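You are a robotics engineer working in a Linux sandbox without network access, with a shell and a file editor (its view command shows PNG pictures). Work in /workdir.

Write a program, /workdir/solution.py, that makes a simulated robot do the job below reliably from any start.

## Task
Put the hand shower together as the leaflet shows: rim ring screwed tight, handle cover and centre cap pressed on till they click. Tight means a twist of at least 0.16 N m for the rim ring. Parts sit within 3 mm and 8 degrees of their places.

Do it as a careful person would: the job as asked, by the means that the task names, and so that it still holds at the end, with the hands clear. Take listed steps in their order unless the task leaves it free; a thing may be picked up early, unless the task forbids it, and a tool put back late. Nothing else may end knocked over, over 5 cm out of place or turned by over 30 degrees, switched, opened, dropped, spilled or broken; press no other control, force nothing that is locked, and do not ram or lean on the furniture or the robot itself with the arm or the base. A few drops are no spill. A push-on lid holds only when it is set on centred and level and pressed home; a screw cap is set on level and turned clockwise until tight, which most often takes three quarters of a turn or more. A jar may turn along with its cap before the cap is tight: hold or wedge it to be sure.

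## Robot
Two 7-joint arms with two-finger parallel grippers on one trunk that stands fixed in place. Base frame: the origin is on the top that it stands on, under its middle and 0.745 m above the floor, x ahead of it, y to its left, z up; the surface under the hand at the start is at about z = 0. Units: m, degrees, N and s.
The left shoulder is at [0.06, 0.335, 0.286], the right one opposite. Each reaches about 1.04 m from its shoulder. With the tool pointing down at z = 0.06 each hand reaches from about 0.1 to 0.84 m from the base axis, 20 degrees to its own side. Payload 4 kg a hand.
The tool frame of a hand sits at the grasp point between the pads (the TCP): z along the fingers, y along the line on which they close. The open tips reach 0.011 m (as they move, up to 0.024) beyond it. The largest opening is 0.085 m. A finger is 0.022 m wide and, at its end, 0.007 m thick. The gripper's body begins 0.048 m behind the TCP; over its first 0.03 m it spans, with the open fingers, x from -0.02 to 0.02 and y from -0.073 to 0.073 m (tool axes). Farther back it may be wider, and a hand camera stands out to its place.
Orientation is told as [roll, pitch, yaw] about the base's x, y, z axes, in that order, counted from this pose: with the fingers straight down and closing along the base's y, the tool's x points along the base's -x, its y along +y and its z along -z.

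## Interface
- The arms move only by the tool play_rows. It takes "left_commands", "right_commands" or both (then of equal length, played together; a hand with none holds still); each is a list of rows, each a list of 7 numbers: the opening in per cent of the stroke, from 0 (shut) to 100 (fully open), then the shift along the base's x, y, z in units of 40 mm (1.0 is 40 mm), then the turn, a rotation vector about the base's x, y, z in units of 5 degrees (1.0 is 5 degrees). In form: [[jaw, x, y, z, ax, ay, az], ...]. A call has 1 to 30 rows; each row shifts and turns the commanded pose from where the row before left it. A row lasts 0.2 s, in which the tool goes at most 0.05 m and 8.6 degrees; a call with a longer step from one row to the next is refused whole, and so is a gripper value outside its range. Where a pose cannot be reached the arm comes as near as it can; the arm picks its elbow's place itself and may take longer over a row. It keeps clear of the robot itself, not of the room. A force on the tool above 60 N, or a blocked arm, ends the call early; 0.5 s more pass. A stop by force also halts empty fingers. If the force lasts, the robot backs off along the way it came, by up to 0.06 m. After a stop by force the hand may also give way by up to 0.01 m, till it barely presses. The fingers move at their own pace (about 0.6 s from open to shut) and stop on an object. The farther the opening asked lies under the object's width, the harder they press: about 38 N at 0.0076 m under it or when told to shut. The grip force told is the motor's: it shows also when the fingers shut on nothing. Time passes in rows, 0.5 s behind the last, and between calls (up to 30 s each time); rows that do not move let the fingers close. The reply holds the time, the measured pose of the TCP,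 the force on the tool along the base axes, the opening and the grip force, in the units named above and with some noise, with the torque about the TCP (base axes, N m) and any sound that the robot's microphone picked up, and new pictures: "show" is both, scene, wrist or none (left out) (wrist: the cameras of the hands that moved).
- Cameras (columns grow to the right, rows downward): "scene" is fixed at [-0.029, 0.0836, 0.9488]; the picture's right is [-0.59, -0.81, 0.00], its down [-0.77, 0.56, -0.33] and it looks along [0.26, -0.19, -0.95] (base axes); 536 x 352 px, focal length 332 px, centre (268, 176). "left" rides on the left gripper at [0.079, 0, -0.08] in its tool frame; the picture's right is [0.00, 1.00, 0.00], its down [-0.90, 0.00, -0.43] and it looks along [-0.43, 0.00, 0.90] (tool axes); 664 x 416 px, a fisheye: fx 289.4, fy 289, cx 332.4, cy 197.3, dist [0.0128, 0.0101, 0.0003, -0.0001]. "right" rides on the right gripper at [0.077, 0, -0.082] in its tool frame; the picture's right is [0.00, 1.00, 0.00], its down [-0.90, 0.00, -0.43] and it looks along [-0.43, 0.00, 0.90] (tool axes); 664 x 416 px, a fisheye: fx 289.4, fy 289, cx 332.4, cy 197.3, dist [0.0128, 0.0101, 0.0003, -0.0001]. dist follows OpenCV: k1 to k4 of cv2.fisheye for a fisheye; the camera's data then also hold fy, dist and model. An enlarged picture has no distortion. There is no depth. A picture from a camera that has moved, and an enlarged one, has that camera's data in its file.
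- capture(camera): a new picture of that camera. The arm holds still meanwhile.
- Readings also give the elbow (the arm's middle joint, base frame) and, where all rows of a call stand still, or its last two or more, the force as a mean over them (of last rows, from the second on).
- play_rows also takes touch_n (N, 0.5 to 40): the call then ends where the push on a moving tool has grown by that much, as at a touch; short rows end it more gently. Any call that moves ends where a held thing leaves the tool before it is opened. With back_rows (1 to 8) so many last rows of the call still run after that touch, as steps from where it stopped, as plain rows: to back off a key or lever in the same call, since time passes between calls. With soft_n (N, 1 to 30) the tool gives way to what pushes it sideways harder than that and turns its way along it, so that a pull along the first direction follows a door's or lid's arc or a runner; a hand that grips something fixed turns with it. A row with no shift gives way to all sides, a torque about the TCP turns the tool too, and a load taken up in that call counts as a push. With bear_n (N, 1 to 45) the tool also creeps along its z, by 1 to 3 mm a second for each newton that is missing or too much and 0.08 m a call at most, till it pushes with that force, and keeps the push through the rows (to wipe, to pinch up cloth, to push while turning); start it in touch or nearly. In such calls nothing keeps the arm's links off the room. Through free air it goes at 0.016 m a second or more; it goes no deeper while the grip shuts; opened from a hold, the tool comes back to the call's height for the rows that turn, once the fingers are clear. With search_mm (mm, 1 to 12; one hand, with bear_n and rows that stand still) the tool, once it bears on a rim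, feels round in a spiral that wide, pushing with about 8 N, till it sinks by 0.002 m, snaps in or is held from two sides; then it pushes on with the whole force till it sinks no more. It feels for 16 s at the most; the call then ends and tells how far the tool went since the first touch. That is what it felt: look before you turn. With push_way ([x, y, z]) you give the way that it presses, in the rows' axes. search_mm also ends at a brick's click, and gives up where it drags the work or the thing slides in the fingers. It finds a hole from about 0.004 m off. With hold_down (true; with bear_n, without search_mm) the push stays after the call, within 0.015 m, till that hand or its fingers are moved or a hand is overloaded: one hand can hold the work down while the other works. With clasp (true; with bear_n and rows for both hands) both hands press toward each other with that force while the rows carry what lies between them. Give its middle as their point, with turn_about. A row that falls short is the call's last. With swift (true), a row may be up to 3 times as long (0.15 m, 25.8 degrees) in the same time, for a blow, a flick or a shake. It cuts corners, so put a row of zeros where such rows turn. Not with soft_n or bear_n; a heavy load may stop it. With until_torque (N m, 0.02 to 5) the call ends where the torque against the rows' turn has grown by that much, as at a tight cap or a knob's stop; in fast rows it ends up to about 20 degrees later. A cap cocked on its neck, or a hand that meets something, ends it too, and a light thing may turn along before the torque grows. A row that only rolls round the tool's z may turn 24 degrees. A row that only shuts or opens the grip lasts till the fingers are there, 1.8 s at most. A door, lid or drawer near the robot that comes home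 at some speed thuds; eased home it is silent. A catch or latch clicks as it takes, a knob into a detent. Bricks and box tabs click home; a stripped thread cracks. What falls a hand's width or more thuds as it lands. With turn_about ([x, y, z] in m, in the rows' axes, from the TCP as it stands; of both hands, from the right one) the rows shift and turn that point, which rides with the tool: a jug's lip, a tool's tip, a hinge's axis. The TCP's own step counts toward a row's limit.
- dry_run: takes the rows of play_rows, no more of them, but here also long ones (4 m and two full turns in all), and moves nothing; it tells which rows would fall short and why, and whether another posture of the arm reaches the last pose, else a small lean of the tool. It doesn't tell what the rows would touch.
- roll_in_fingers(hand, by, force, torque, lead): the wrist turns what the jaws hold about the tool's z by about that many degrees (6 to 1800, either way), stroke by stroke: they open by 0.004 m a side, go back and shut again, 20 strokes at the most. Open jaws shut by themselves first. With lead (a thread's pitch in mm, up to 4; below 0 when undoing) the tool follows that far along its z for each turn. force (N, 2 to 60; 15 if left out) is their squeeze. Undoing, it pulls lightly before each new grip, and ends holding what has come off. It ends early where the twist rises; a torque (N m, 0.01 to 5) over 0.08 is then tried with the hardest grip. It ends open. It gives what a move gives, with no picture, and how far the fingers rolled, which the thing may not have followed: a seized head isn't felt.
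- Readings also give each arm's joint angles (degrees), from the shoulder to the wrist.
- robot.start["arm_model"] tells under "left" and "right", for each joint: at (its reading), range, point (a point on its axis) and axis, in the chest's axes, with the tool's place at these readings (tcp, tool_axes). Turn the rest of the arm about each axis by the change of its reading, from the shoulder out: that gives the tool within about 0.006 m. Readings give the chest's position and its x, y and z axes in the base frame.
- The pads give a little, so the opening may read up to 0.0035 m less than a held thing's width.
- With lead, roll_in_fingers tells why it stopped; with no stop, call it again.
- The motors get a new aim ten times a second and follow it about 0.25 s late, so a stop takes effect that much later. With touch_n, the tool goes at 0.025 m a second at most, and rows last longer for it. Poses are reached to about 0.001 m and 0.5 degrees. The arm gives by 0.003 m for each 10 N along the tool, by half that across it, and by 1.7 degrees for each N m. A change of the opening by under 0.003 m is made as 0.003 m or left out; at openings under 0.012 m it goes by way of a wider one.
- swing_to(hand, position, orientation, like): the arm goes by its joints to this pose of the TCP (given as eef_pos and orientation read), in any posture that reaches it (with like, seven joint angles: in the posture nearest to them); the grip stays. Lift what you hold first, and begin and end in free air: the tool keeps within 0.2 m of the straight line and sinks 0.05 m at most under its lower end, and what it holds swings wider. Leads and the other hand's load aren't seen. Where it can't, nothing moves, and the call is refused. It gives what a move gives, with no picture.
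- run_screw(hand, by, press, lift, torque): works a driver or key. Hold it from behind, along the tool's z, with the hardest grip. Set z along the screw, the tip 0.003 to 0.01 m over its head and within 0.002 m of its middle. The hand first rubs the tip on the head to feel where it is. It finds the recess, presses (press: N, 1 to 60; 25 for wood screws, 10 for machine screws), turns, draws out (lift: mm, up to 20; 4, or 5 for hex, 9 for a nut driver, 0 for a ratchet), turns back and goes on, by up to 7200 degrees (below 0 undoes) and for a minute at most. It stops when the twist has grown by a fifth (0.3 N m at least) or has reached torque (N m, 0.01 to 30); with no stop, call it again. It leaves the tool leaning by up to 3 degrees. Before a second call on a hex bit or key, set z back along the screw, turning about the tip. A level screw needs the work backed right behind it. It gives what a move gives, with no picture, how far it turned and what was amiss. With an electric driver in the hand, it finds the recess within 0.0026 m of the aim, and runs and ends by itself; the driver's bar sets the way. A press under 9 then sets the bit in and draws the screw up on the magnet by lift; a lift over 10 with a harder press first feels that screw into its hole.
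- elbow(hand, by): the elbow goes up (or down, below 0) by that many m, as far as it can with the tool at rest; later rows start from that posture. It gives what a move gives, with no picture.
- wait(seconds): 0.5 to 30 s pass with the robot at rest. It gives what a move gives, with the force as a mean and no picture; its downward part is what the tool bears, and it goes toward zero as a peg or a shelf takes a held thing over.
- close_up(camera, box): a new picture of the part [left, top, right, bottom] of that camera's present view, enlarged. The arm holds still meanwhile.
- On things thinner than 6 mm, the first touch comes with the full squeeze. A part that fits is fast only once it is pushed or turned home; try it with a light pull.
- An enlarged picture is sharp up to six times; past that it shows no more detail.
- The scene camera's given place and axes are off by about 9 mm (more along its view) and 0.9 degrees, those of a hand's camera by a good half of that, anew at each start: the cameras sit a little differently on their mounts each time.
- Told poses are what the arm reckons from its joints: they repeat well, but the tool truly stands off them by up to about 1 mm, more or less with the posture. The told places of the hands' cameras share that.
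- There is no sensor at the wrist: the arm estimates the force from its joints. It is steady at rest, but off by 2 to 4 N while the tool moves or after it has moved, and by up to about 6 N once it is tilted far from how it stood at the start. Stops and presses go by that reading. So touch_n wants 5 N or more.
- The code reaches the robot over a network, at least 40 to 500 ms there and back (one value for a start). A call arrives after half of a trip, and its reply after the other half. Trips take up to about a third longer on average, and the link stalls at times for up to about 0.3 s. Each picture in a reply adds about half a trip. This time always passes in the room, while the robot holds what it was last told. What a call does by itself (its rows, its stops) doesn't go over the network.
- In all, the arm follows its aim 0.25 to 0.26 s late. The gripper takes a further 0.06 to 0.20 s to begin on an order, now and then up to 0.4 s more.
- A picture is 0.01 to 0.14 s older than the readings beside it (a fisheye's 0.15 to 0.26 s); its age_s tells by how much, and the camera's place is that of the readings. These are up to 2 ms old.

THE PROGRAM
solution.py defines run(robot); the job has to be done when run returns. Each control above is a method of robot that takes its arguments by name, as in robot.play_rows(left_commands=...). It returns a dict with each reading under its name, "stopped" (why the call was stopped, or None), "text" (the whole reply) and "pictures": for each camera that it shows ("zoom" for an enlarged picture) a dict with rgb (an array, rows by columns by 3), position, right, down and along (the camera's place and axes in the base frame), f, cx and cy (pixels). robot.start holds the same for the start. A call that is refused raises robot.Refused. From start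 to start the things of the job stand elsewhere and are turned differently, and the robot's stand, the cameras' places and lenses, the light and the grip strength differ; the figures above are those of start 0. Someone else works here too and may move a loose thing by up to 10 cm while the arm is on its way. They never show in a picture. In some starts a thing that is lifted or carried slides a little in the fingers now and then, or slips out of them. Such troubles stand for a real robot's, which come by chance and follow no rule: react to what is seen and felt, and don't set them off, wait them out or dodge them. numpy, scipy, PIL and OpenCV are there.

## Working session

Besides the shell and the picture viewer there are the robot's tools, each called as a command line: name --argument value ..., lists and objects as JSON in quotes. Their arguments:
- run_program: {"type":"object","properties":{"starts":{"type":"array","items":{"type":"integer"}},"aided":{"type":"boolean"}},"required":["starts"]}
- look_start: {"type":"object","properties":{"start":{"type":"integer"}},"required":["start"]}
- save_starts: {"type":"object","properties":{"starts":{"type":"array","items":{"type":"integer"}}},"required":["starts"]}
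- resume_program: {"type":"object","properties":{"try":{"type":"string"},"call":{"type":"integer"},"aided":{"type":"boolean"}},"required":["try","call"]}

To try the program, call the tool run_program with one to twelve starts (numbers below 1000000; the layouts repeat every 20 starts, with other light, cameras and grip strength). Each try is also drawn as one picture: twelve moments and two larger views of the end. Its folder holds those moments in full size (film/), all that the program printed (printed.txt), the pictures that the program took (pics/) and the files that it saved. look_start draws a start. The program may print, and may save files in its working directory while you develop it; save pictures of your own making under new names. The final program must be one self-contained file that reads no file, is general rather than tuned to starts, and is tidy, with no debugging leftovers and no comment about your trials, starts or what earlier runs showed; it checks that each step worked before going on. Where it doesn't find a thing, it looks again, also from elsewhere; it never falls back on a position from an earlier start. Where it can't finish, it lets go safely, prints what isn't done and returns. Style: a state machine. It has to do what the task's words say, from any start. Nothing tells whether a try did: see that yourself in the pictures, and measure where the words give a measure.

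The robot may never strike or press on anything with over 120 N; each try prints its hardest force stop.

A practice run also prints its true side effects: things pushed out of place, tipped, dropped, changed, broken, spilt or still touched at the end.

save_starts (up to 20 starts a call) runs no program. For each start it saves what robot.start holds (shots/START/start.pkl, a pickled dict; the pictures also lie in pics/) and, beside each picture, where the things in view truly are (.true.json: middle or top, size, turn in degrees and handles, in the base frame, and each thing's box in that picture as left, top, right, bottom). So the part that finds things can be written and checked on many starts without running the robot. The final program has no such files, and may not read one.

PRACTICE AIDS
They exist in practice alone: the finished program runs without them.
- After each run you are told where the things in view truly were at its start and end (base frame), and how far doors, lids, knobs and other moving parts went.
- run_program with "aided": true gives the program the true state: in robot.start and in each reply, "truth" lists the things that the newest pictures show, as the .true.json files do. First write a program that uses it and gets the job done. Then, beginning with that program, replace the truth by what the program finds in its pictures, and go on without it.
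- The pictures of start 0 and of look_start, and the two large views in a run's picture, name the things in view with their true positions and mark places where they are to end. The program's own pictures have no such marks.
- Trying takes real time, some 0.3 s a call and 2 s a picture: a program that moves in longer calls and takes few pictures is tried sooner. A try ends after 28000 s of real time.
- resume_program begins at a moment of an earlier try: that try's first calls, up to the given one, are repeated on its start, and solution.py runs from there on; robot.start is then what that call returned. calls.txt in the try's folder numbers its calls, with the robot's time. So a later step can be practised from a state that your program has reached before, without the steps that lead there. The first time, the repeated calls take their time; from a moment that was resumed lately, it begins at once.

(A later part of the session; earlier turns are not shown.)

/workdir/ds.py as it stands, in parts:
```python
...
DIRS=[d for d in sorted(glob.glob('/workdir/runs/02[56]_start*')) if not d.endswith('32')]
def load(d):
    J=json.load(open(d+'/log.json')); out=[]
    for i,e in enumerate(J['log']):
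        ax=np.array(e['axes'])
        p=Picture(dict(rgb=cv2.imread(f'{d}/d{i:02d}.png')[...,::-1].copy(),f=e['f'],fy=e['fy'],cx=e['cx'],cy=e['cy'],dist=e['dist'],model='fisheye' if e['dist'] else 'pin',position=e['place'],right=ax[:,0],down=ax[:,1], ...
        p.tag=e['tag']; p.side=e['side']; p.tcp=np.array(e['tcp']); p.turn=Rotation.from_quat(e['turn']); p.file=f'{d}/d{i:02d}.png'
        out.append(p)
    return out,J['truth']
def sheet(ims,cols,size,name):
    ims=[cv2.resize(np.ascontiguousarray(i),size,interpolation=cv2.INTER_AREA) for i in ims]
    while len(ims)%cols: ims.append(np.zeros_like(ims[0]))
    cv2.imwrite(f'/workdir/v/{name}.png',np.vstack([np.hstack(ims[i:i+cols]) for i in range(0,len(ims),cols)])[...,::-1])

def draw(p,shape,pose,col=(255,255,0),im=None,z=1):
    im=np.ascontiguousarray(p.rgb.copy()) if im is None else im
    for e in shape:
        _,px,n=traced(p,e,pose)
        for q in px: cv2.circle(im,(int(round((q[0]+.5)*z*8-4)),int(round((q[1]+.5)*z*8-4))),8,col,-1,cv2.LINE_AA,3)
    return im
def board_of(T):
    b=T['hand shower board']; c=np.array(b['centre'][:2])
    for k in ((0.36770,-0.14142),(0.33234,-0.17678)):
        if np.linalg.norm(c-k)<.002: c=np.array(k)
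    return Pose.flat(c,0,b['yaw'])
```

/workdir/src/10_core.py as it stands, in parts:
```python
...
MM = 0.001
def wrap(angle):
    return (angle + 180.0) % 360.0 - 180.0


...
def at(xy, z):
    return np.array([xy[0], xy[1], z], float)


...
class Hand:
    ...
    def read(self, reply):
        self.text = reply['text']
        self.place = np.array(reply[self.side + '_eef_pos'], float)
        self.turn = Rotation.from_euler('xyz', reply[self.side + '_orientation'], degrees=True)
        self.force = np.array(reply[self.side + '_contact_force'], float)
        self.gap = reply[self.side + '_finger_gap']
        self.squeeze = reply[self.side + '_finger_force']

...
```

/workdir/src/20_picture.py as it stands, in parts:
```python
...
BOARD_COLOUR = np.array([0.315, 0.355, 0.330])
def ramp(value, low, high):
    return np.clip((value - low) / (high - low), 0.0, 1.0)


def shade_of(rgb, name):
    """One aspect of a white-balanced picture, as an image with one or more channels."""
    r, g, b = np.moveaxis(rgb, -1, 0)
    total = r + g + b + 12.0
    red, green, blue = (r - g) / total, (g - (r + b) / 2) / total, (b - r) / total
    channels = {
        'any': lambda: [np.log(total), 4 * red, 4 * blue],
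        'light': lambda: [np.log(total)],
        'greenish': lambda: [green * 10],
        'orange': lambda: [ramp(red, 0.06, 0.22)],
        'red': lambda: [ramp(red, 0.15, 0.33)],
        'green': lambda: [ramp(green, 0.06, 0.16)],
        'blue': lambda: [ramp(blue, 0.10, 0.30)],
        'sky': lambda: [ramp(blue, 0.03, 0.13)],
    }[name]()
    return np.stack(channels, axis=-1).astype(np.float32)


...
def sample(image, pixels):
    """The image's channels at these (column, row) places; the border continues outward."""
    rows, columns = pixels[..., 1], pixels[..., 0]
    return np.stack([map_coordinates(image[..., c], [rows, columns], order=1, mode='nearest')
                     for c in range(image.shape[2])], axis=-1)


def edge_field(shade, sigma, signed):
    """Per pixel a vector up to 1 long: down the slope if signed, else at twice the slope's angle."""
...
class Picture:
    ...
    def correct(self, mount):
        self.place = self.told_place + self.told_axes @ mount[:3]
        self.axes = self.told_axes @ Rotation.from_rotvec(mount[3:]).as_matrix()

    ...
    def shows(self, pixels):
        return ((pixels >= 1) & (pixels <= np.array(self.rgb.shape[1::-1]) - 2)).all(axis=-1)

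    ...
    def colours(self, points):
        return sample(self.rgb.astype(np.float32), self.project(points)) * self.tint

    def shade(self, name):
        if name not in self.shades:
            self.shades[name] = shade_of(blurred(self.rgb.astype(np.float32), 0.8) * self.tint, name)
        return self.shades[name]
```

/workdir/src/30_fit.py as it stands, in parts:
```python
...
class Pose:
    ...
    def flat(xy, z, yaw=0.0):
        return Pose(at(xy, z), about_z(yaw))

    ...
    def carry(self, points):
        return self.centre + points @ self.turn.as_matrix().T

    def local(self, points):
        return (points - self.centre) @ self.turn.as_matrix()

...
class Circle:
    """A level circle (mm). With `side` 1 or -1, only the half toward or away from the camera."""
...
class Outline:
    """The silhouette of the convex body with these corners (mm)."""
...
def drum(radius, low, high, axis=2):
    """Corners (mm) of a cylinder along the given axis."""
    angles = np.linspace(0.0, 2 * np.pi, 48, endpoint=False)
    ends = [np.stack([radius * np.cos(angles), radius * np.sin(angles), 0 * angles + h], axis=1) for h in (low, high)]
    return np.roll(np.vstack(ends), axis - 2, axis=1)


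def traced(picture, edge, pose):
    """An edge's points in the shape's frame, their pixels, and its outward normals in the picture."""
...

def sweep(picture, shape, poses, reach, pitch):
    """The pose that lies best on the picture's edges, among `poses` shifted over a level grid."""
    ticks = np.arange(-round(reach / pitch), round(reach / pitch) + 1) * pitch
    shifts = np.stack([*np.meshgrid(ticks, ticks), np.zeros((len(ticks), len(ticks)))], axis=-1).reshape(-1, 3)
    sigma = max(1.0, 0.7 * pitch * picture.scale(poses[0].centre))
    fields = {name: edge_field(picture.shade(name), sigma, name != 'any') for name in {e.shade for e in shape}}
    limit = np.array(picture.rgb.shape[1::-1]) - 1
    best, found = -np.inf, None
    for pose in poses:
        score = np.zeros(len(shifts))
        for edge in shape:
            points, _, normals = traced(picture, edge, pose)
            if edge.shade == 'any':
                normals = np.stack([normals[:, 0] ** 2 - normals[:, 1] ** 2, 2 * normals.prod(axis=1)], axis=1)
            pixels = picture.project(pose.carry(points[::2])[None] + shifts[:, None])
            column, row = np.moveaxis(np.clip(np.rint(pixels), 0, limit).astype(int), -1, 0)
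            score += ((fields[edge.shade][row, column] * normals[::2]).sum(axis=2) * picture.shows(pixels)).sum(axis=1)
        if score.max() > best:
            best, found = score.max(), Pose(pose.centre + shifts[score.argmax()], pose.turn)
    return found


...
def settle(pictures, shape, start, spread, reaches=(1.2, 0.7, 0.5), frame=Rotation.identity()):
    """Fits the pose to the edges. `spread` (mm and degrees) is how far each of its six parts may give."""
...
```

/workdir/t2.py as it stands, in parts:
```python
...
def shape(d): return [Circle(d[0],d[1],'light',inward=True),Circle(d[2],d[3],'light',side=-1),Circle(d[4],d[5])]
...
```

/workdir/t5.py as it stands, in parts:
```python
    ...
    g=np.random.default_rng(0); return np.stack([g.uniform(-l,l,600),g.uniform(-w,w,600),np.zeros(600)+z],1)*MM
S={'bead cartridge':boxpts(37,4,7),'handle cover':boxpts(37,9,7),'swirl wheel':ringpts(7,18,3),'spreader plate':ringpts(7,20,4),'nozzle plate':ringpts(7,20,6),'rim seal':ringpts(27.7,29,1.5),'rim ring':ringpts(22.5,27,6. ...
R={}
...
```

```bash
cd /workdir && python3 - <<'E'
s=open('src/20_picture.py').read()
a=s.index("    channels = {"); b=s.index("    }[name]()")
s=s[:a]+"""    channels = {
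        'any': lambda: [np.log(total), 4 * red, 4 * blue],
        'light': lambda: [np.log(total)],
        'grey': lambda: [ramp(np.abs(green) + np.abs(red) / 2, 0.045, 0.015)],
        'board': lambda: [ramp(green, 0.01, 0.035) * ramp(red, 0.0, -0.02)],
        'orange': lambda: [ramp(red, 0.08, 0.19)],
        'red': lambda: [ramp(red, 0.12, 0.30)],
        'green': lambda: [ramp(green, 0.07, 0.14)],
        'blue': lambda: [ramp(blue - 2 * green, 0.10, 0.26)],
        'sky': lambda: [ramp(blue, 0.025, 0.10) * ramp(green, -0.03, -0.005)],
"""+s[b:]
open('src/20_picture.py','w').write(s)
E
cat > src/40_things.py <<'E'


# ---------------------------------------------------------------- the things (mm)

def disc_patch(inner, outer, height):
    angles = np.linspace(0.0, 2 * np.pi, 24, endpoint=False)
    return np.array([[r * np.cos(a), r * np.sin(a), height] for r in np.linspace(inner, outer, 4) for a in angles]) * MM


def bar_patch(length, width, height):
    return np.array([[u, v, height] for u in np.linspace(-length, length, 24) for v in np.linspace(-width, width, 5)]) * MM


def slab(length, profile):
    return np.array([[u, side * v, z] for u in (-length, length) for side in (-1, 1) for v, z in profile], float)


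@dataclass(frozen=True, eq=False)
class Kind:
    """What a thing looks like: its edges, and a patch of its top that has the given shade."""
    name: str
    shape: tuple
    patch: np.ndarray
    shade: str
    length: float = 0.0
    width: float = 0.0
    height: float = 0.0

    @property
    def long(self):
        return self.length > self.width


BOARD = Kind('board', (Outline(slab(290, [(125, -0.1), (125, 0)]), 'board'),), bar_patch(270, 110, 0), 'board')
CARTRIDGE = Kind('bead cartridge', (Outline(drum(8.4, -39.5, 39.5, axis=0), 'orange'),),
                 bar_patch(37, 4, 7), 'orange', 79, 17, 17)
COVER = Kind('handle cover', (Outline(slab(40.5, [(13, 3.5), (12, 6), (10, 7)]), 'sky'),),
             bar_patch(36, 8, 7), 'sky', 81, 26, 14)
WHEEL = Kind('swirl wheel', (Outline(drum(23, -4, 3.6), 'blue'), Circle(21, 4, 'light', inward=True),
                             Circle(4.8, 4, 'light', inward=True)), disc_patch(7, 20, 3), 'blue', 46, 46, 8)
SPREADER = Kind('spreader plate', (Outline(drum(23.05, -3.6, 4), 'green'), Circle(23.1, 4, side=1),
                                   Circle(4.7, 3.8, 'light', inward=True)), disc_patch(7, 21, 4), 'green', 46, 46, 8)
NOZZLE = Kind('nozzle plate', (Circle(22.8, 6), Circle(21.1, 6), Circle(7.2, 6), Circle(4.5, 5, 'light', inward=True)),
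              disc_patch(7, 20, 6), 'grey', 46, 46, 12)
SEAL = Kind('rim seal', (Outline(drum(30, -1, 1.4), 'red'), Circle(27, 0.5, 'red', inward=True)),
            disc_patch(28.2, 28.8, 1.5), 'orange', 60, 60, 4)
RING = Kind('rim ring', (Circle(20.8, 6.3), Circle(28.3, 6.5), Circle(29.75, 4.3), Circle(29.8, -6.5, side=1)),
            disc_patch(22.5, 27, 6.5), 'grey', 60, 60, 13)
CAP = Kind('centre cap', (Circle(9.05, 4.1, 'light'), Circle(9.1, -5.8, side=1)), disc_patch(1, 6, 5), 'grey', 18, 18, 12)
PARTS = (CARTRIDGE, COVER, WHEEL, SPREADER, NOZZLE, SEAL, RING, CAP)

RIM_Z = 44.0
POST = (Circle(4.03, 8.8, 'light'), Circle(2.85, 10.5))
CUP = POST + (Circle(23.9, -1.2, 'light', inward=True), Circle(24.8, 0), Circle(26, 0), Circle(26.85, -1.4, side=-1),
              Circle(30, -12, side=1))


def likeness(picture, kind, pose):
    """How well the patch of a thing at this pose has its shade, from 0 to 1."""
    return float(sample(picture.shade(kind.shade), picture.project(pose.carry(kind.patch))).mean())


class Plan(Picture):
    """A level plane as seen from straight above, pieced together from pictures; later ones lie on top."""

    def __init__(self, pictures, frame, half, pitch):
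        self.frame, self.pitch = frame, pitch
        self.middle = np.rint(np.array(half) / pitch)
        columns, rows = np.meshgrid(*(np.arange(2 * n + 1) for n in self.middle))
        self.points = frame.carry(np.stack([columns - self.middle[0], self.middle[1] - rows, 0 * rows], axis=-1) * pitch)
        self.place = frame.centre + [0.0, 0.0, 1000.0]
        self.rgb = np.zeros(self.points.shape, np.float32)
        self.tint, self.shades = np.ones(3), {}
        for picture in pictures:
            shown = picture.shows(picture.project(self.points))
            self.rgb[shown] = picture.colours(self.points[shown])

    def project(self, points):
        return self.middle + self.frame.local(points)[..., :2] * [1.0, -1.0] / self.pitch

    def gather(self, image, pixels, values):
        """At each place, the mean of the image times the values, at these pixels counted from the middle."""
        offsets = np.rint(pixels - self.middle).astype(int)
        size = np.abs(offsets).max()
        total = 0.0
        for channel in range(image.shape[2]):
            kernel = np.zeros((2 * size + 1, 2 * size + 1), np.float32)
            np.add.at(kernel, (offsets[:, 1] + size, offsets[:, 0] + size), values[:, channel])
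            total += cv2.filter2D(image[..., channel].astype(np.float32), -1, kernel, borderType=cv2.BORDER_CONSTANT)
        return total / len(pixels)

    def search(self, kind, yaws, allowed=True, count=3):
        """The likeliest places of a thing, best first, as (score, xy, yaw)."""
        fields = {name: edge_field(self.shade(name), 1.3, name != 'any') for name in {e.shade for e in kind.shape}}
        maps = []
        for yaw in yaws:
            pose = Pose.flat(self.frame.centre, self.frame.centre[2], yaw)
            edges = []
            for edge in kind.shape:
                _, pixels, normals = traced(self, edge, pose)
                if len(pixels):
                    edges.append(self.gather(fields[edge.shade], pixels, keyed(normals, edge.shade)))
            patch = self.gather(self.shade(kind.shade), self.project(pose.carry(kind.patch)), np.ones((len(kind.patch), 1)))
            maps.append(np.maximum(np.mean(edges, axis=0), 0.0) * patch * allowed)
        score, turned = np.max(maps, axis=0), np.argmax(maps, axis=0)
        found = []
        for _ in range(count):
            place = np.unravel_index(score.argmax(), score.shape)
            found.append((float(score[place]), self.points[place][:2], float(yaws[turned[place]])))
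            score[np.linalg.norm(self.points - self.points[place], axis=2) < 25 * MM] = 0.0
        return found
E
python3 - <<'E'
s=open('/workdir/src/30_fit.py').read()
s=s.replace("""            if edge.shade == 'any':
                normals = np.stack([normals[:, 0] ** 2 - normals[:, 1] ** 2, 2 * normals.prod(axis=1)], axis=1)
""","""            normals = keyed(normals, edge.shade)
""")
s=s.replace("def sweep(","""def keyed(normals, shade):
    \"\"\"The normals in the form of that shade's edge field.\"\"\"
    if shade != 'any':
        return normals
    return np.stack([normals[:, 0] ** 2 - normals[:, 1] ** 2, 2 * normals.prod(axis=1)], axis=1)


def sweep(""")
open('/workdir/src/30_fit.py','w').write(s)
E
cat > t6.py <<'E'
from ds import *
import pickle,time
cal=pickle.load(open('cal.pkl','rb'))
ims=[]
for d in DIRS:
    P,T=load(d); B=board_of(T); t=time.time()
    plan=Plan([P[0]],Pose.flat((.35,0),.012),(.55,.65),.005)
    f=plan.search(BOARD,np.arange(0,180,3.),count=1)[0]
    b=Pose.flat(f[1],.012,f[2]); b=settle([P[0]],BOARD.shape,b,(10,10,0,0,0,3),(10,5,3))
    print(d[-2:],'board %.2f'%f[0],np.round((f[1]-B.centre[:2])*1000),wrap(2*(f[2]-B.yaw))/2,np.round((b.pose.centre-B.centre)[:2]*1000),round(wrap(2*(b.pose.yaw-B.yaw))/2,1),'%.2f'%b.support,'t %.1f'%(time.time()-t))
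    c=np.median(P[0].colours(b.pose.carry(BOARD.patch)),0)
    for p in P: p.tint=BOARD_COLOUR/(c/c.sum()); p.correct(cal[d,p.side][:6])
    for nm,ps in (('wide',[P[1]]),('zoom',[p for p in P if p.tag in('over','survey')])):
        t=time.time()
        plan=Plan(ps,Pose.flat(B.centre,.022,B.yaw),(.42,.26),.001)
        loc=B.local(plan.points); ok=~((loc[...,1]>.15)&(abs(loc[...,0])<.26))
        o=[]
        for k in PARTS:
            f=plan.search(k,B.yaw+np.arange(0,180,7.5) if k.long else [0],ok)
            e=[np.linalg.norm(x[1]-T[k.name]['centre'][:2])*1000 for x in f]
            o.append(f"{k.name.split()[-1][:4] if 'plate' not in k.name else k.name[:4]} {f[0][0]:.2f}/{f[1][0]:.2f} e{e[0]:.0f}"+('!!' if e[0]>10 else ''))
        print('  ',nm,' '.join(o),'t %.1f'%(time.time()-t))
    ims.append(np.clip(plan.rgb,0,255).astype(np.uint8))
sheet(ims[:4],2,(841,521),'a')
E
python3 t6.py
```

```text
20 board 0.75 [ 5. 10.] 0.0 [3. 1.] -0.2 0.58 t 0.6
   wide cart 0.59/0.27 e5 cove 0.91/0.40 e5 whee 0.41/0.12 e13!! spre 0.86/0.08 e3 nozz 0.83/0.33 e5 seal 0.93/0.02 e5 ring 0.78/0.72 e4 cap 0.94/0.60 e4 t 3.4
   zoom cart 0.65/0.28 e6 cove 0.92/0.37 e6 whee 0.44/0.13 e13!! spre 0.93/0.09 e4 nozz 0.86/0.37 e5 seal 0.97/0.03 e5 ring 0.79/0.77 e95!! cap 0.96/0.61 e6 t 3.3
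21 board 0.49 [ 2. -4.] 0.0 [ 3. -5.] 0.7 0.44 t 0.5
   wide cart 0.66/0.25 e1 cove 0.77/0.42 e1 whee 0.79/0.09 e4 spre 0.91/0.10 e4 nozz 0.86/0.35 e2 seal 0.41/0.03 e3 ring 0.68/0.67 e178!! cap 0.91/0.54 e2 t 3.2
   zoom cart 0.71/0.28 e0 cove 0.74/0.28 e2 whee 0.83/0.12 e4 spre 0.94/0.12 e3 nozz 0.88/0.35 e1 seal 0.95/0.04 e3 ring 0.78/0.71 e177!! cap 0.94/0.60 e2 t 3.3
22 board 0.75 [-2.  2.] 0.0 [ 1. -5.] 0.3 0.48 t 0.5
   wide cart 0.68/0.29 e5 cove 0.89/0.35 e5 whee 0.49/0.12 e13!! spre 0.93/0.11 e6 nozz 0.87/0.40 e3 seal 0.57/0.02 e4 ring 0.85/0.74 e4 cap 0.91/0.56 e3 t 3.3
   zoom cart 0.66/0.30 e4 cove 0.84/0.33 e4 whee 0.53/0.13 e12!! spre 0.97/0.13 e5 nozz 0.90/0.38 e2 seal 0.98/0.04 e3 ring 0.89/0.80 e4 cap 0.95/0.65 e3 t 3.3
23 board 0.64 [ 3. 12.] 0.0 [3. 8.] -0.5 0.53 t 0.6
   wide cart 0.63/0.26 e4 cove 0.90/0.43 e1 whee 0.49/0.11 e7 spre 0.95/0.08 e2 nozz 0.83/0.33 e2 seal 0.40/0.03 e3 ring 0.94/0.70 e3 cap 0.91/0.54 e3 t 3.2
   zoom cart 0.62/0.24 e3 cove 0.94/0.37 e1 whee 0.55/0.13 e7 spre 0.96/0.11 e2 nozz 0.84/0.42 e2 seal 0.97/0.05 e2 ring 0.95/0.84 e2 cap 0.95/0.66 e3 t 3.2
24 board 0.74 [  2. -14.] -3.0 [-2. -3.] -0.5 0.57 t 0.5
   wide cart 0.63/0.26 e7 cove 0.93/0.43 e3 whee 0.54/0.09 e6 spre 0.94/0.11 e8 nozz 0.87/0.34 e7 seal 0.74/0.02 e9 ring 0.77/0.70 e7 cap 0.94/0.59 e4 t 3.3
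   zoom cart 0.64/0.31 e6 cove 0.92/0.44 e3 whee 0.51/0.11 e6 spre 0.96/0.13 e6 nozz 0.88/0.42 e7 seal 0.97/0.03 e8 ring 0.81/0.81 e127!! cap 0.96/0.64 e3 t 3.2
25 board 0.60 [-3.  6.] 0.0 [ 2. 10.] 0.3 0.53 t 0.5
   wide cart 0.63/0.32 e6 cove 0.92/0.38 e3 whee 0.28/0.10 e8 spre 0.96/0.11 e3 nozz 0.87/0.31 e2 seal 0.91/0.02 e1 ring 0.68/0.65 e214!! cap 0.94/0.60 e4 t 3.1
   zoom cart 0.60/0.35 e6 cove 0.92/0.39 e2 whee 0.32/0.12 e10!! spre 0.95/0.12 e3 nozz 0.88/0.49 e1 seal 0.97/0.03 e2 ring 0.83/0.68 e213!! cap 0.96/0.62 e2 t 3.3
28 board 0.47 [-3.  6.] 0.0 [5. 5.] -0.3 0.46 t 0.5
   wide cart 0.72/0.28 e1 cove 0.80/0.38 e0 whee 0.42/0.12 e9 spre 0.96/0.12 e1 nozz 0.88/0.32 e1 seal 0.89/0.03 e2 ring 0.83/0.66 e1 cap 0.93/0.62 e1 t 3.2
   zoom cart 0.72/0.29 e1 cove 0.83/0.38 e0 whee 0.41/0.15 e13!! spre 0.94/0.13 e1 nozz 0.90/0.37 e1 seal 0.97/0.04 e1 ring 0.85/0.82 e1 cap 0.95/0.61 e1 t 3.3
33 board 0.65 [5. 5.] 0.0 [ 3. -3.] -0.1 0.55 t 0.5
   wide cart 0.64/0.25 e4 cove 0.89/0.46 e4 whee 0.84/0.10 e4 spre 0.95/0.11 e3 nozz 0.91/0.31 e1 seal 0.75/0.03 e4 ring 0.96/0.70 e1 cap 0.92/0.56 e3 t 3.1
   zoom cart 0.65/0.26 e4 cove 0.88/0.40 e4 whee 0.88/0.12 e4 spre 0.97/0.13 e2 nozz 0.94/0.49 e1 seal 0.97/0.05 e4 ring 0.98/0.82 e1 cap 0.95/0.58 e3 t 3.2
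36 board 0.74 [-5. -5.] 0.0 [ -7. -13.] 0.9 0.51 t 0.5
   wide cart 0.62/0.31 e2 cove 0.91/0.42 e3 whee 0.83/0.12 e4 spre 0.94/0.11 e2 nozz 0.81/0.30 e1 seal 0.63/0.02 e2 ring 0.97/0.66 e2 cap 0.92/0.60 e1 t 3.1
   zoom cart 0.61/0.34 e4 cove 0.90/0.35 e3 whee 0.86/0.12 e4 spre 0.96/0.14 e1 nozz 0.85/0.38 e1 seal 0.98/0.03 e2 ring 0.98/0.82 e2 cap 0.95/0.58 e2 t 3.2
```

View /workdir/v/a.png

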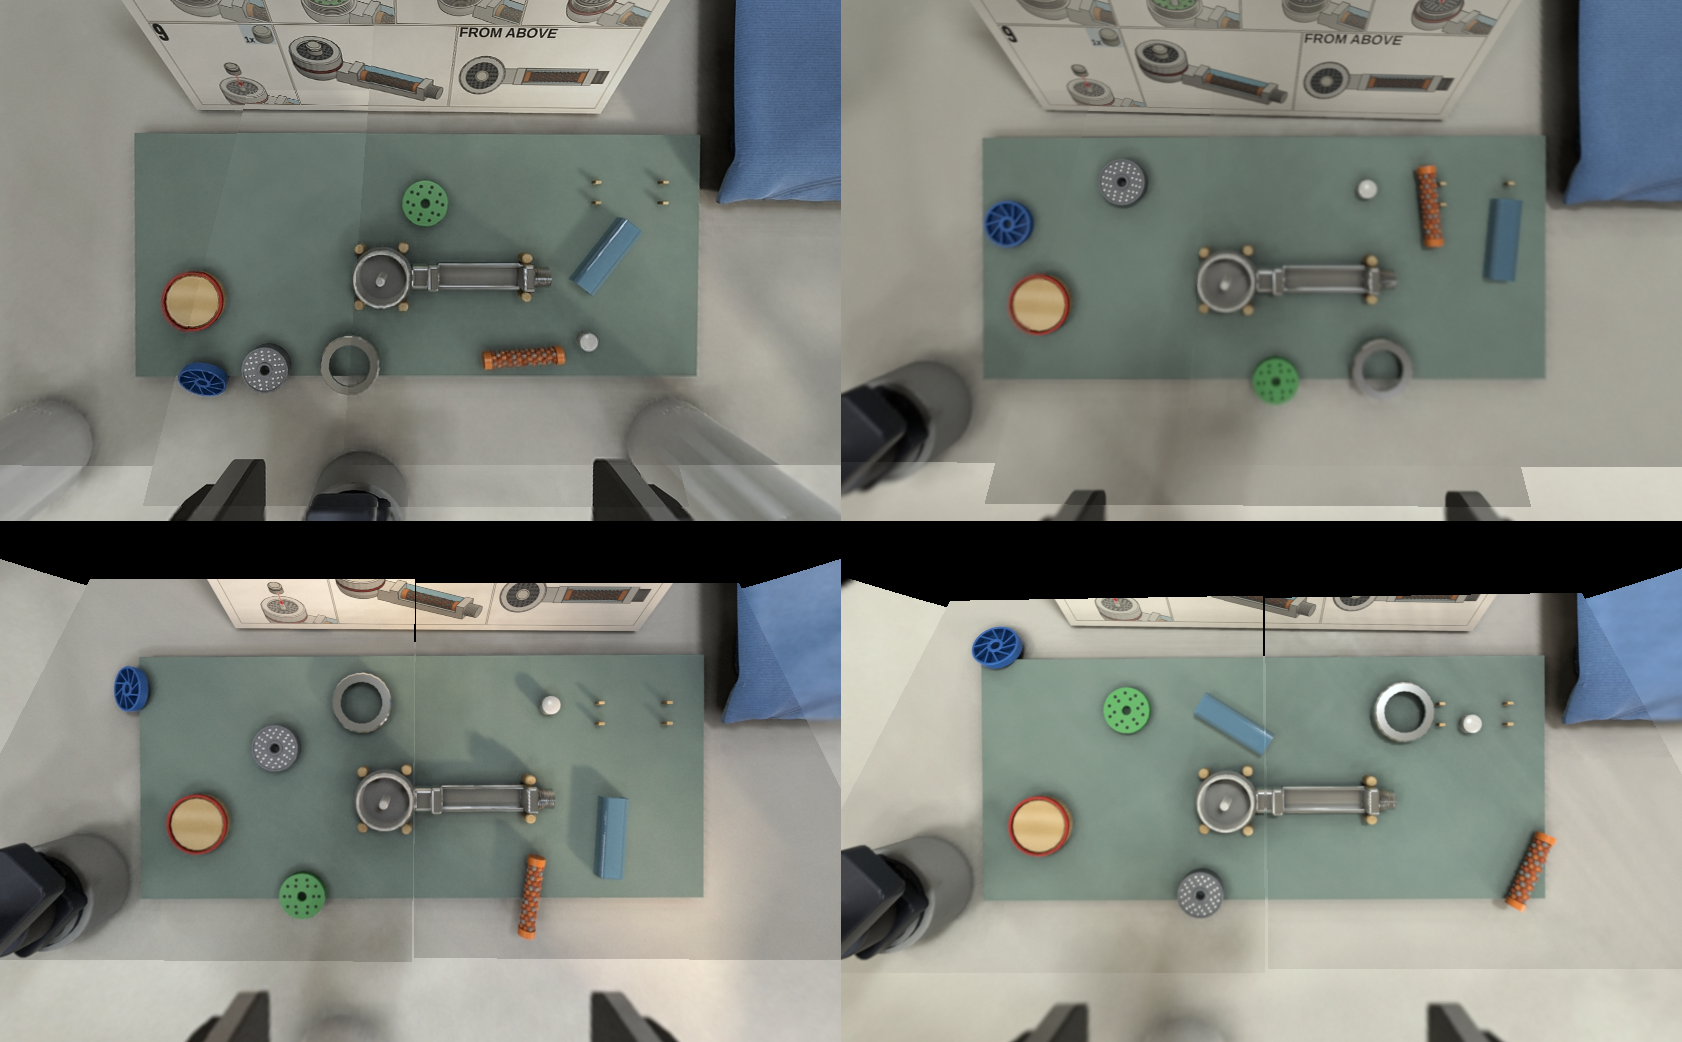

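```bash
cd /workdir && cat > t7.py <<'E'
from ds import *
import pickle,time
cal=pickle.load(open('cal.pkl','rb'))
np.set_printoptions(linewidth=200,suppress=True)
rng=np.random.default_rng(0); ims=[]
data=[]
for d in DIRS:
    P,T=load(d); B=board_of(T)
    for side in('left','right'):
        p=[p for p in P if p.tag=='cup' and p.side==side][0]
        c=np.median(p.colours(Pose.flat(B.xy(-35,-20),0).carry(disc_patch(42,55,12))),0)
        for p in P:
            if p.side==side: p.tint=BOARD_COLOUR/(c/c.sum()); p.correct(cal[d,side][:6])
    data.append((d,P,T,B))
if __name__=='__main__':
  for k in PARTS:
    o=[]
    for d,P,T,B in data:
        for p in P:
            if p.tag!=k.name: continue
            t=T[k.name]; z=(22 if k is SEAL else 12+k.height/2)*MM
            true=np.array(t['centre'][:2])+cal[d,p.side][6:]
            yaw=t['yaw']+rng.uniform(-5,5); g=true+rng.uniform(-8,8,2)*MM
            t0=time.time()
            q=sweep(p,k.shape,[Pose.flat(g,z,yaw+a) for a in((-8,-4,0,4,8) if k.long else(0,))],.018,.001)
            s=settle([p],k.shape,q,(3,3,0,0,0,4 if k.long else 0))
            s5=settle([p],k.shape,s.pose,(5,5,5,0 if k.long else 10,10,4 if k.long else 0),frame=s.pose.turn)
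            o.append(f"{np.round((s.pose.centre[:2]-true)*1000,1)}"+(f"{wrap(s.pose.yaw-t['yaw']):.1f}d" if k.long else '')+f" s{s.support:.2f} l{likeness(p,k,s.pose):.2f}"+(f" T{t['tilt']}" if t['tilt']>12 else '')+f" (z{(s5.pose.centre[2]-z)*1000:.1f} t{s5.pose.tilt:.0f} s{s5.support:.2f})")
            if k.long and len(o)in(1,4,7):
                u,v=p.project(s.pose.centre).astype(int); ims.append(draw(p,k.shape,s.pose)[60:-60,max(u-140,0):u+140][::-1,::-1])
    print(k.name,'%.2fs'%(time.time()-t0)); print('  '+'\n  '.join(' | '.join(o[i:i+3]) for i in range(0,len(o),3)))
  sheet(ims,6,(300,580),'a')
E
python3 t7.py
```

```text
bead cartridge 0.09s
  [ 0.5 -2.4]0.8d s0.29 l0.79 (z-2.1 t1 s0.45) | [-0.6 -0.2]-0.0d s0.43 l0.78 (z-2.0 t2 s0.44) | [ 0.4 -0.1]0.0d s0.34 l0.80 (z-2.3 t1 s0.43)
  [-0.3 -0.3]-0.4d s0.30 l0.78 (z-2.6 t1 s0.46) | [-1.1  0. ]1.2d s0.42 l0.77 (z-1.6 t1 s0.46) | [-0.5 -0. ]-0.4d s0.44 l0.78 (z-1.3 t1 s0.48)
  [1.6 0.2]0.3d s0.42 l0.81 (z-0.6 t2 s0.46) | [1.3 0.2]-1.1d s0.40 l0.82 (z-2.7 t4 s0.44) | [0.4 0.3]0.0d s0.41 l0.72 (z-2.9 t3 s0.44)
handle cover 0.10s
  [1.7 0.1]0.4d s0.86 l1.00 (z-1.9 t0 s0.99) | [-0.1  0.1]0.5d s0.50 l1.00 (z-3.3 t1 s0.99) | [-0.5 -0.1]1.1d s0.50 l0.98 (z-4.3 t1 s0.98)
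  [-1.1  1.3]-0.4d s0.48 l1.00 (z-4.3 t1 s0.97) | [-1.1  0.8]0.3d s0.91 l1.00 (z-2.0 t1 s0.96) | [-0.5 -0.4]-0.1d s0.56 l1.00 (z-3.7 t1 s0.99)
  [-0.8 -0.6]0.3d s0.81 l1.00 (z-1.4 t0 s0.96) | [-0.8  0. ]0.2d s0.51 l1.00 (z-3.6 t1 s0.84) | [-0.8  0.9]0.8d s0.57 l1.00 (z-4.1 t1 s0.97)
swirl wheel 0.09s
  [-3.1 -1.2] s0.18 l0.85 T33 (z-3.3 t6 s0.22) | [ 0.  -0.1] s0.77 l1.00 (z-0.2 t1 s0.78) | [-0.5  0.9] s0.40 l0.93 T25 (z-2.2 t2 s0.42)
  [-1.6  1.8] s0.39 l0.79 T21 (z-4.6 t20 s0.62) | [ 0.3 -0. ] s0.45 l1.00 T28 (z-1.7 t13 s0.71) | [-0.9 -0.1] s0.31 l0.95 T34 (z-1.2 t7 s0.37)
  [ 0.6 -0.9] s0.42 l1.00 T33 (z-2.3 t16 s0.63) | [ 0.2 -0.7] s0.71 l0.91 (z-0.2 t2 s0.79) | [-0.2 -0.3] s0.71 l0.96 (z-0.7 t2 s0.75)
spreader plate 0.14s
  [ 1.  -0.5] s0.93 l0.89 (z0.9 t1 s0.94) | [ 0.3 -0.1] s0.90 l0.89 (z-0.4 t1 s0.93) | [-0.6 -0.3] s0.93 l0.89 (z0.0 t1 s0.93)
  [-1.5  0.3] s0.90 l0.89 (z-1.1 t1 s0.91) | [1.5 0.5] s0.95 l0.89 (z0.6 t1 s0.91) | [-0.4 -0.3] s1.00 l0.89 (z0.9 t1 s0.96)
  [0.1 0.1] s0.85 l0.89 (z0.9 t0 s0.92) | [0.4 0. ] s0.93 l0.88 (z-0.4 t1 s0.95) | [ 0.2 -0.3] s0.92 l0.88 (z-0.3 t1 s0.98)
nozzle plate 0.13s
  [-0.2 -0.6] s0.87 l1.00 (z1.3 t0 s0.98) | [0.6 0.1] s0.99 l1.00 (z0.9 t0 s1.00) | [ 0.1 -2.5] s0.40 l1.00 (z0.1 t1 s0.45)
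  [-0.1 -0.3] s0.90 l1.00 (z1.0 t1 s0.90) | [ 0.9 -0.1] s0.89 l1.00 (z1.6 t1 s0.95) | [-0.5  0.1] s0.75 l1.00 (z2.3 t0 s0.93)
  [1.1 0.3] s0.94 l1.00 (z1.5 t0 s0.99) | [0.3 0.3] s0.89 l1.00 (z0.8 t1 s0.95) | [-0.2 -0.6] s0.83 l1.00 (z1.5 t1 s0.97)
rim seal 0.07s
  [-1.4  0.5] s0.85 l1.00 (z-0.7 t0 s0.88) | [ 0.1 -0.3] s0.86 l1.00 (z-0.5 t0 s0.88) | [0.3 0.2] s0.87 l1.00 (z-0.2 t0 s0.87)
  [0.1 0.3] s0.76 l1.00 (z-1.2 t0 s0.87) | [0.9 0.8] s0.73 l1.00 (z-0.4 t1 s0.88) | [-0.4 -0.9] s0.89 l1.00 (z-0.0 t0 s0.89)
  [-0.5 -0.4] s0.88 l1.00 (z0.1 t0 s0.88) | [-0.3  0.4] s0.89 l1.00 (z0.1 t0 s0.89) | [0.2 0.4] s0.88 l1.00 (z-0.1 t0 s0.89)
rim ring 0.13s
  [-1.  -0.5] s0.91 l0.99 (z0.1 t0 s0.92) | [-0.   0.6] s0.83 l1.00 (z-0.2 t1 s0.86) | [ 0.3 -0.2] s0.91 l0.98 (z-0.2 t0 s0.91)
  [0.4 0.9] s0.90 l0.99 (z-0.3 t1 s0.91) | [-0.5 -2.6] s0.85 l1.00 (z0.5 t1 s0.89) | [-0.1  0.9] s0.87 l1.00 (z-0.2 t0 s0.86)
  [ 0.3 -0. ] s0.90 l1.00 (z0.0 t1 s0.90) | [0.3 0. ] s0.88 l0.88 (z-0.6 t0 s0.87) | [-0.4  0.5] s0.85 l0.95 (z-0.2 t0 s0.88)
centre cap 0.11s
  [ 1.  -0.7] s1.00 l1.00 (z0.9 t1 s1.00) | [ 0.6 -0.6] s0.98 l1.00 (z0.5 t0 s0.98) | [-0.2 -0.4] s0.96 l1.00 (z0.4 t0 s0.96)
  [-0.2  0.1] s1.00 l1.00 (z-0.7 t1 s1.00) | [-0.2  0.3] s1.00 l1.00 (z0.4 t1 s1.00) | [-0.4  0.1] s0.98 l1.00 (z0.2 t0 s0.98)
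  [-0.4  0.6] s1.00 l1.00 (z-0.2 t0 s1.00) | [-0.4  0.5] s1.00 l1.00 (z-0.5 t1 s1.00) | [-0.3  0.3] s1.00 l1.00 (z0.5 t0 s1.00)
```

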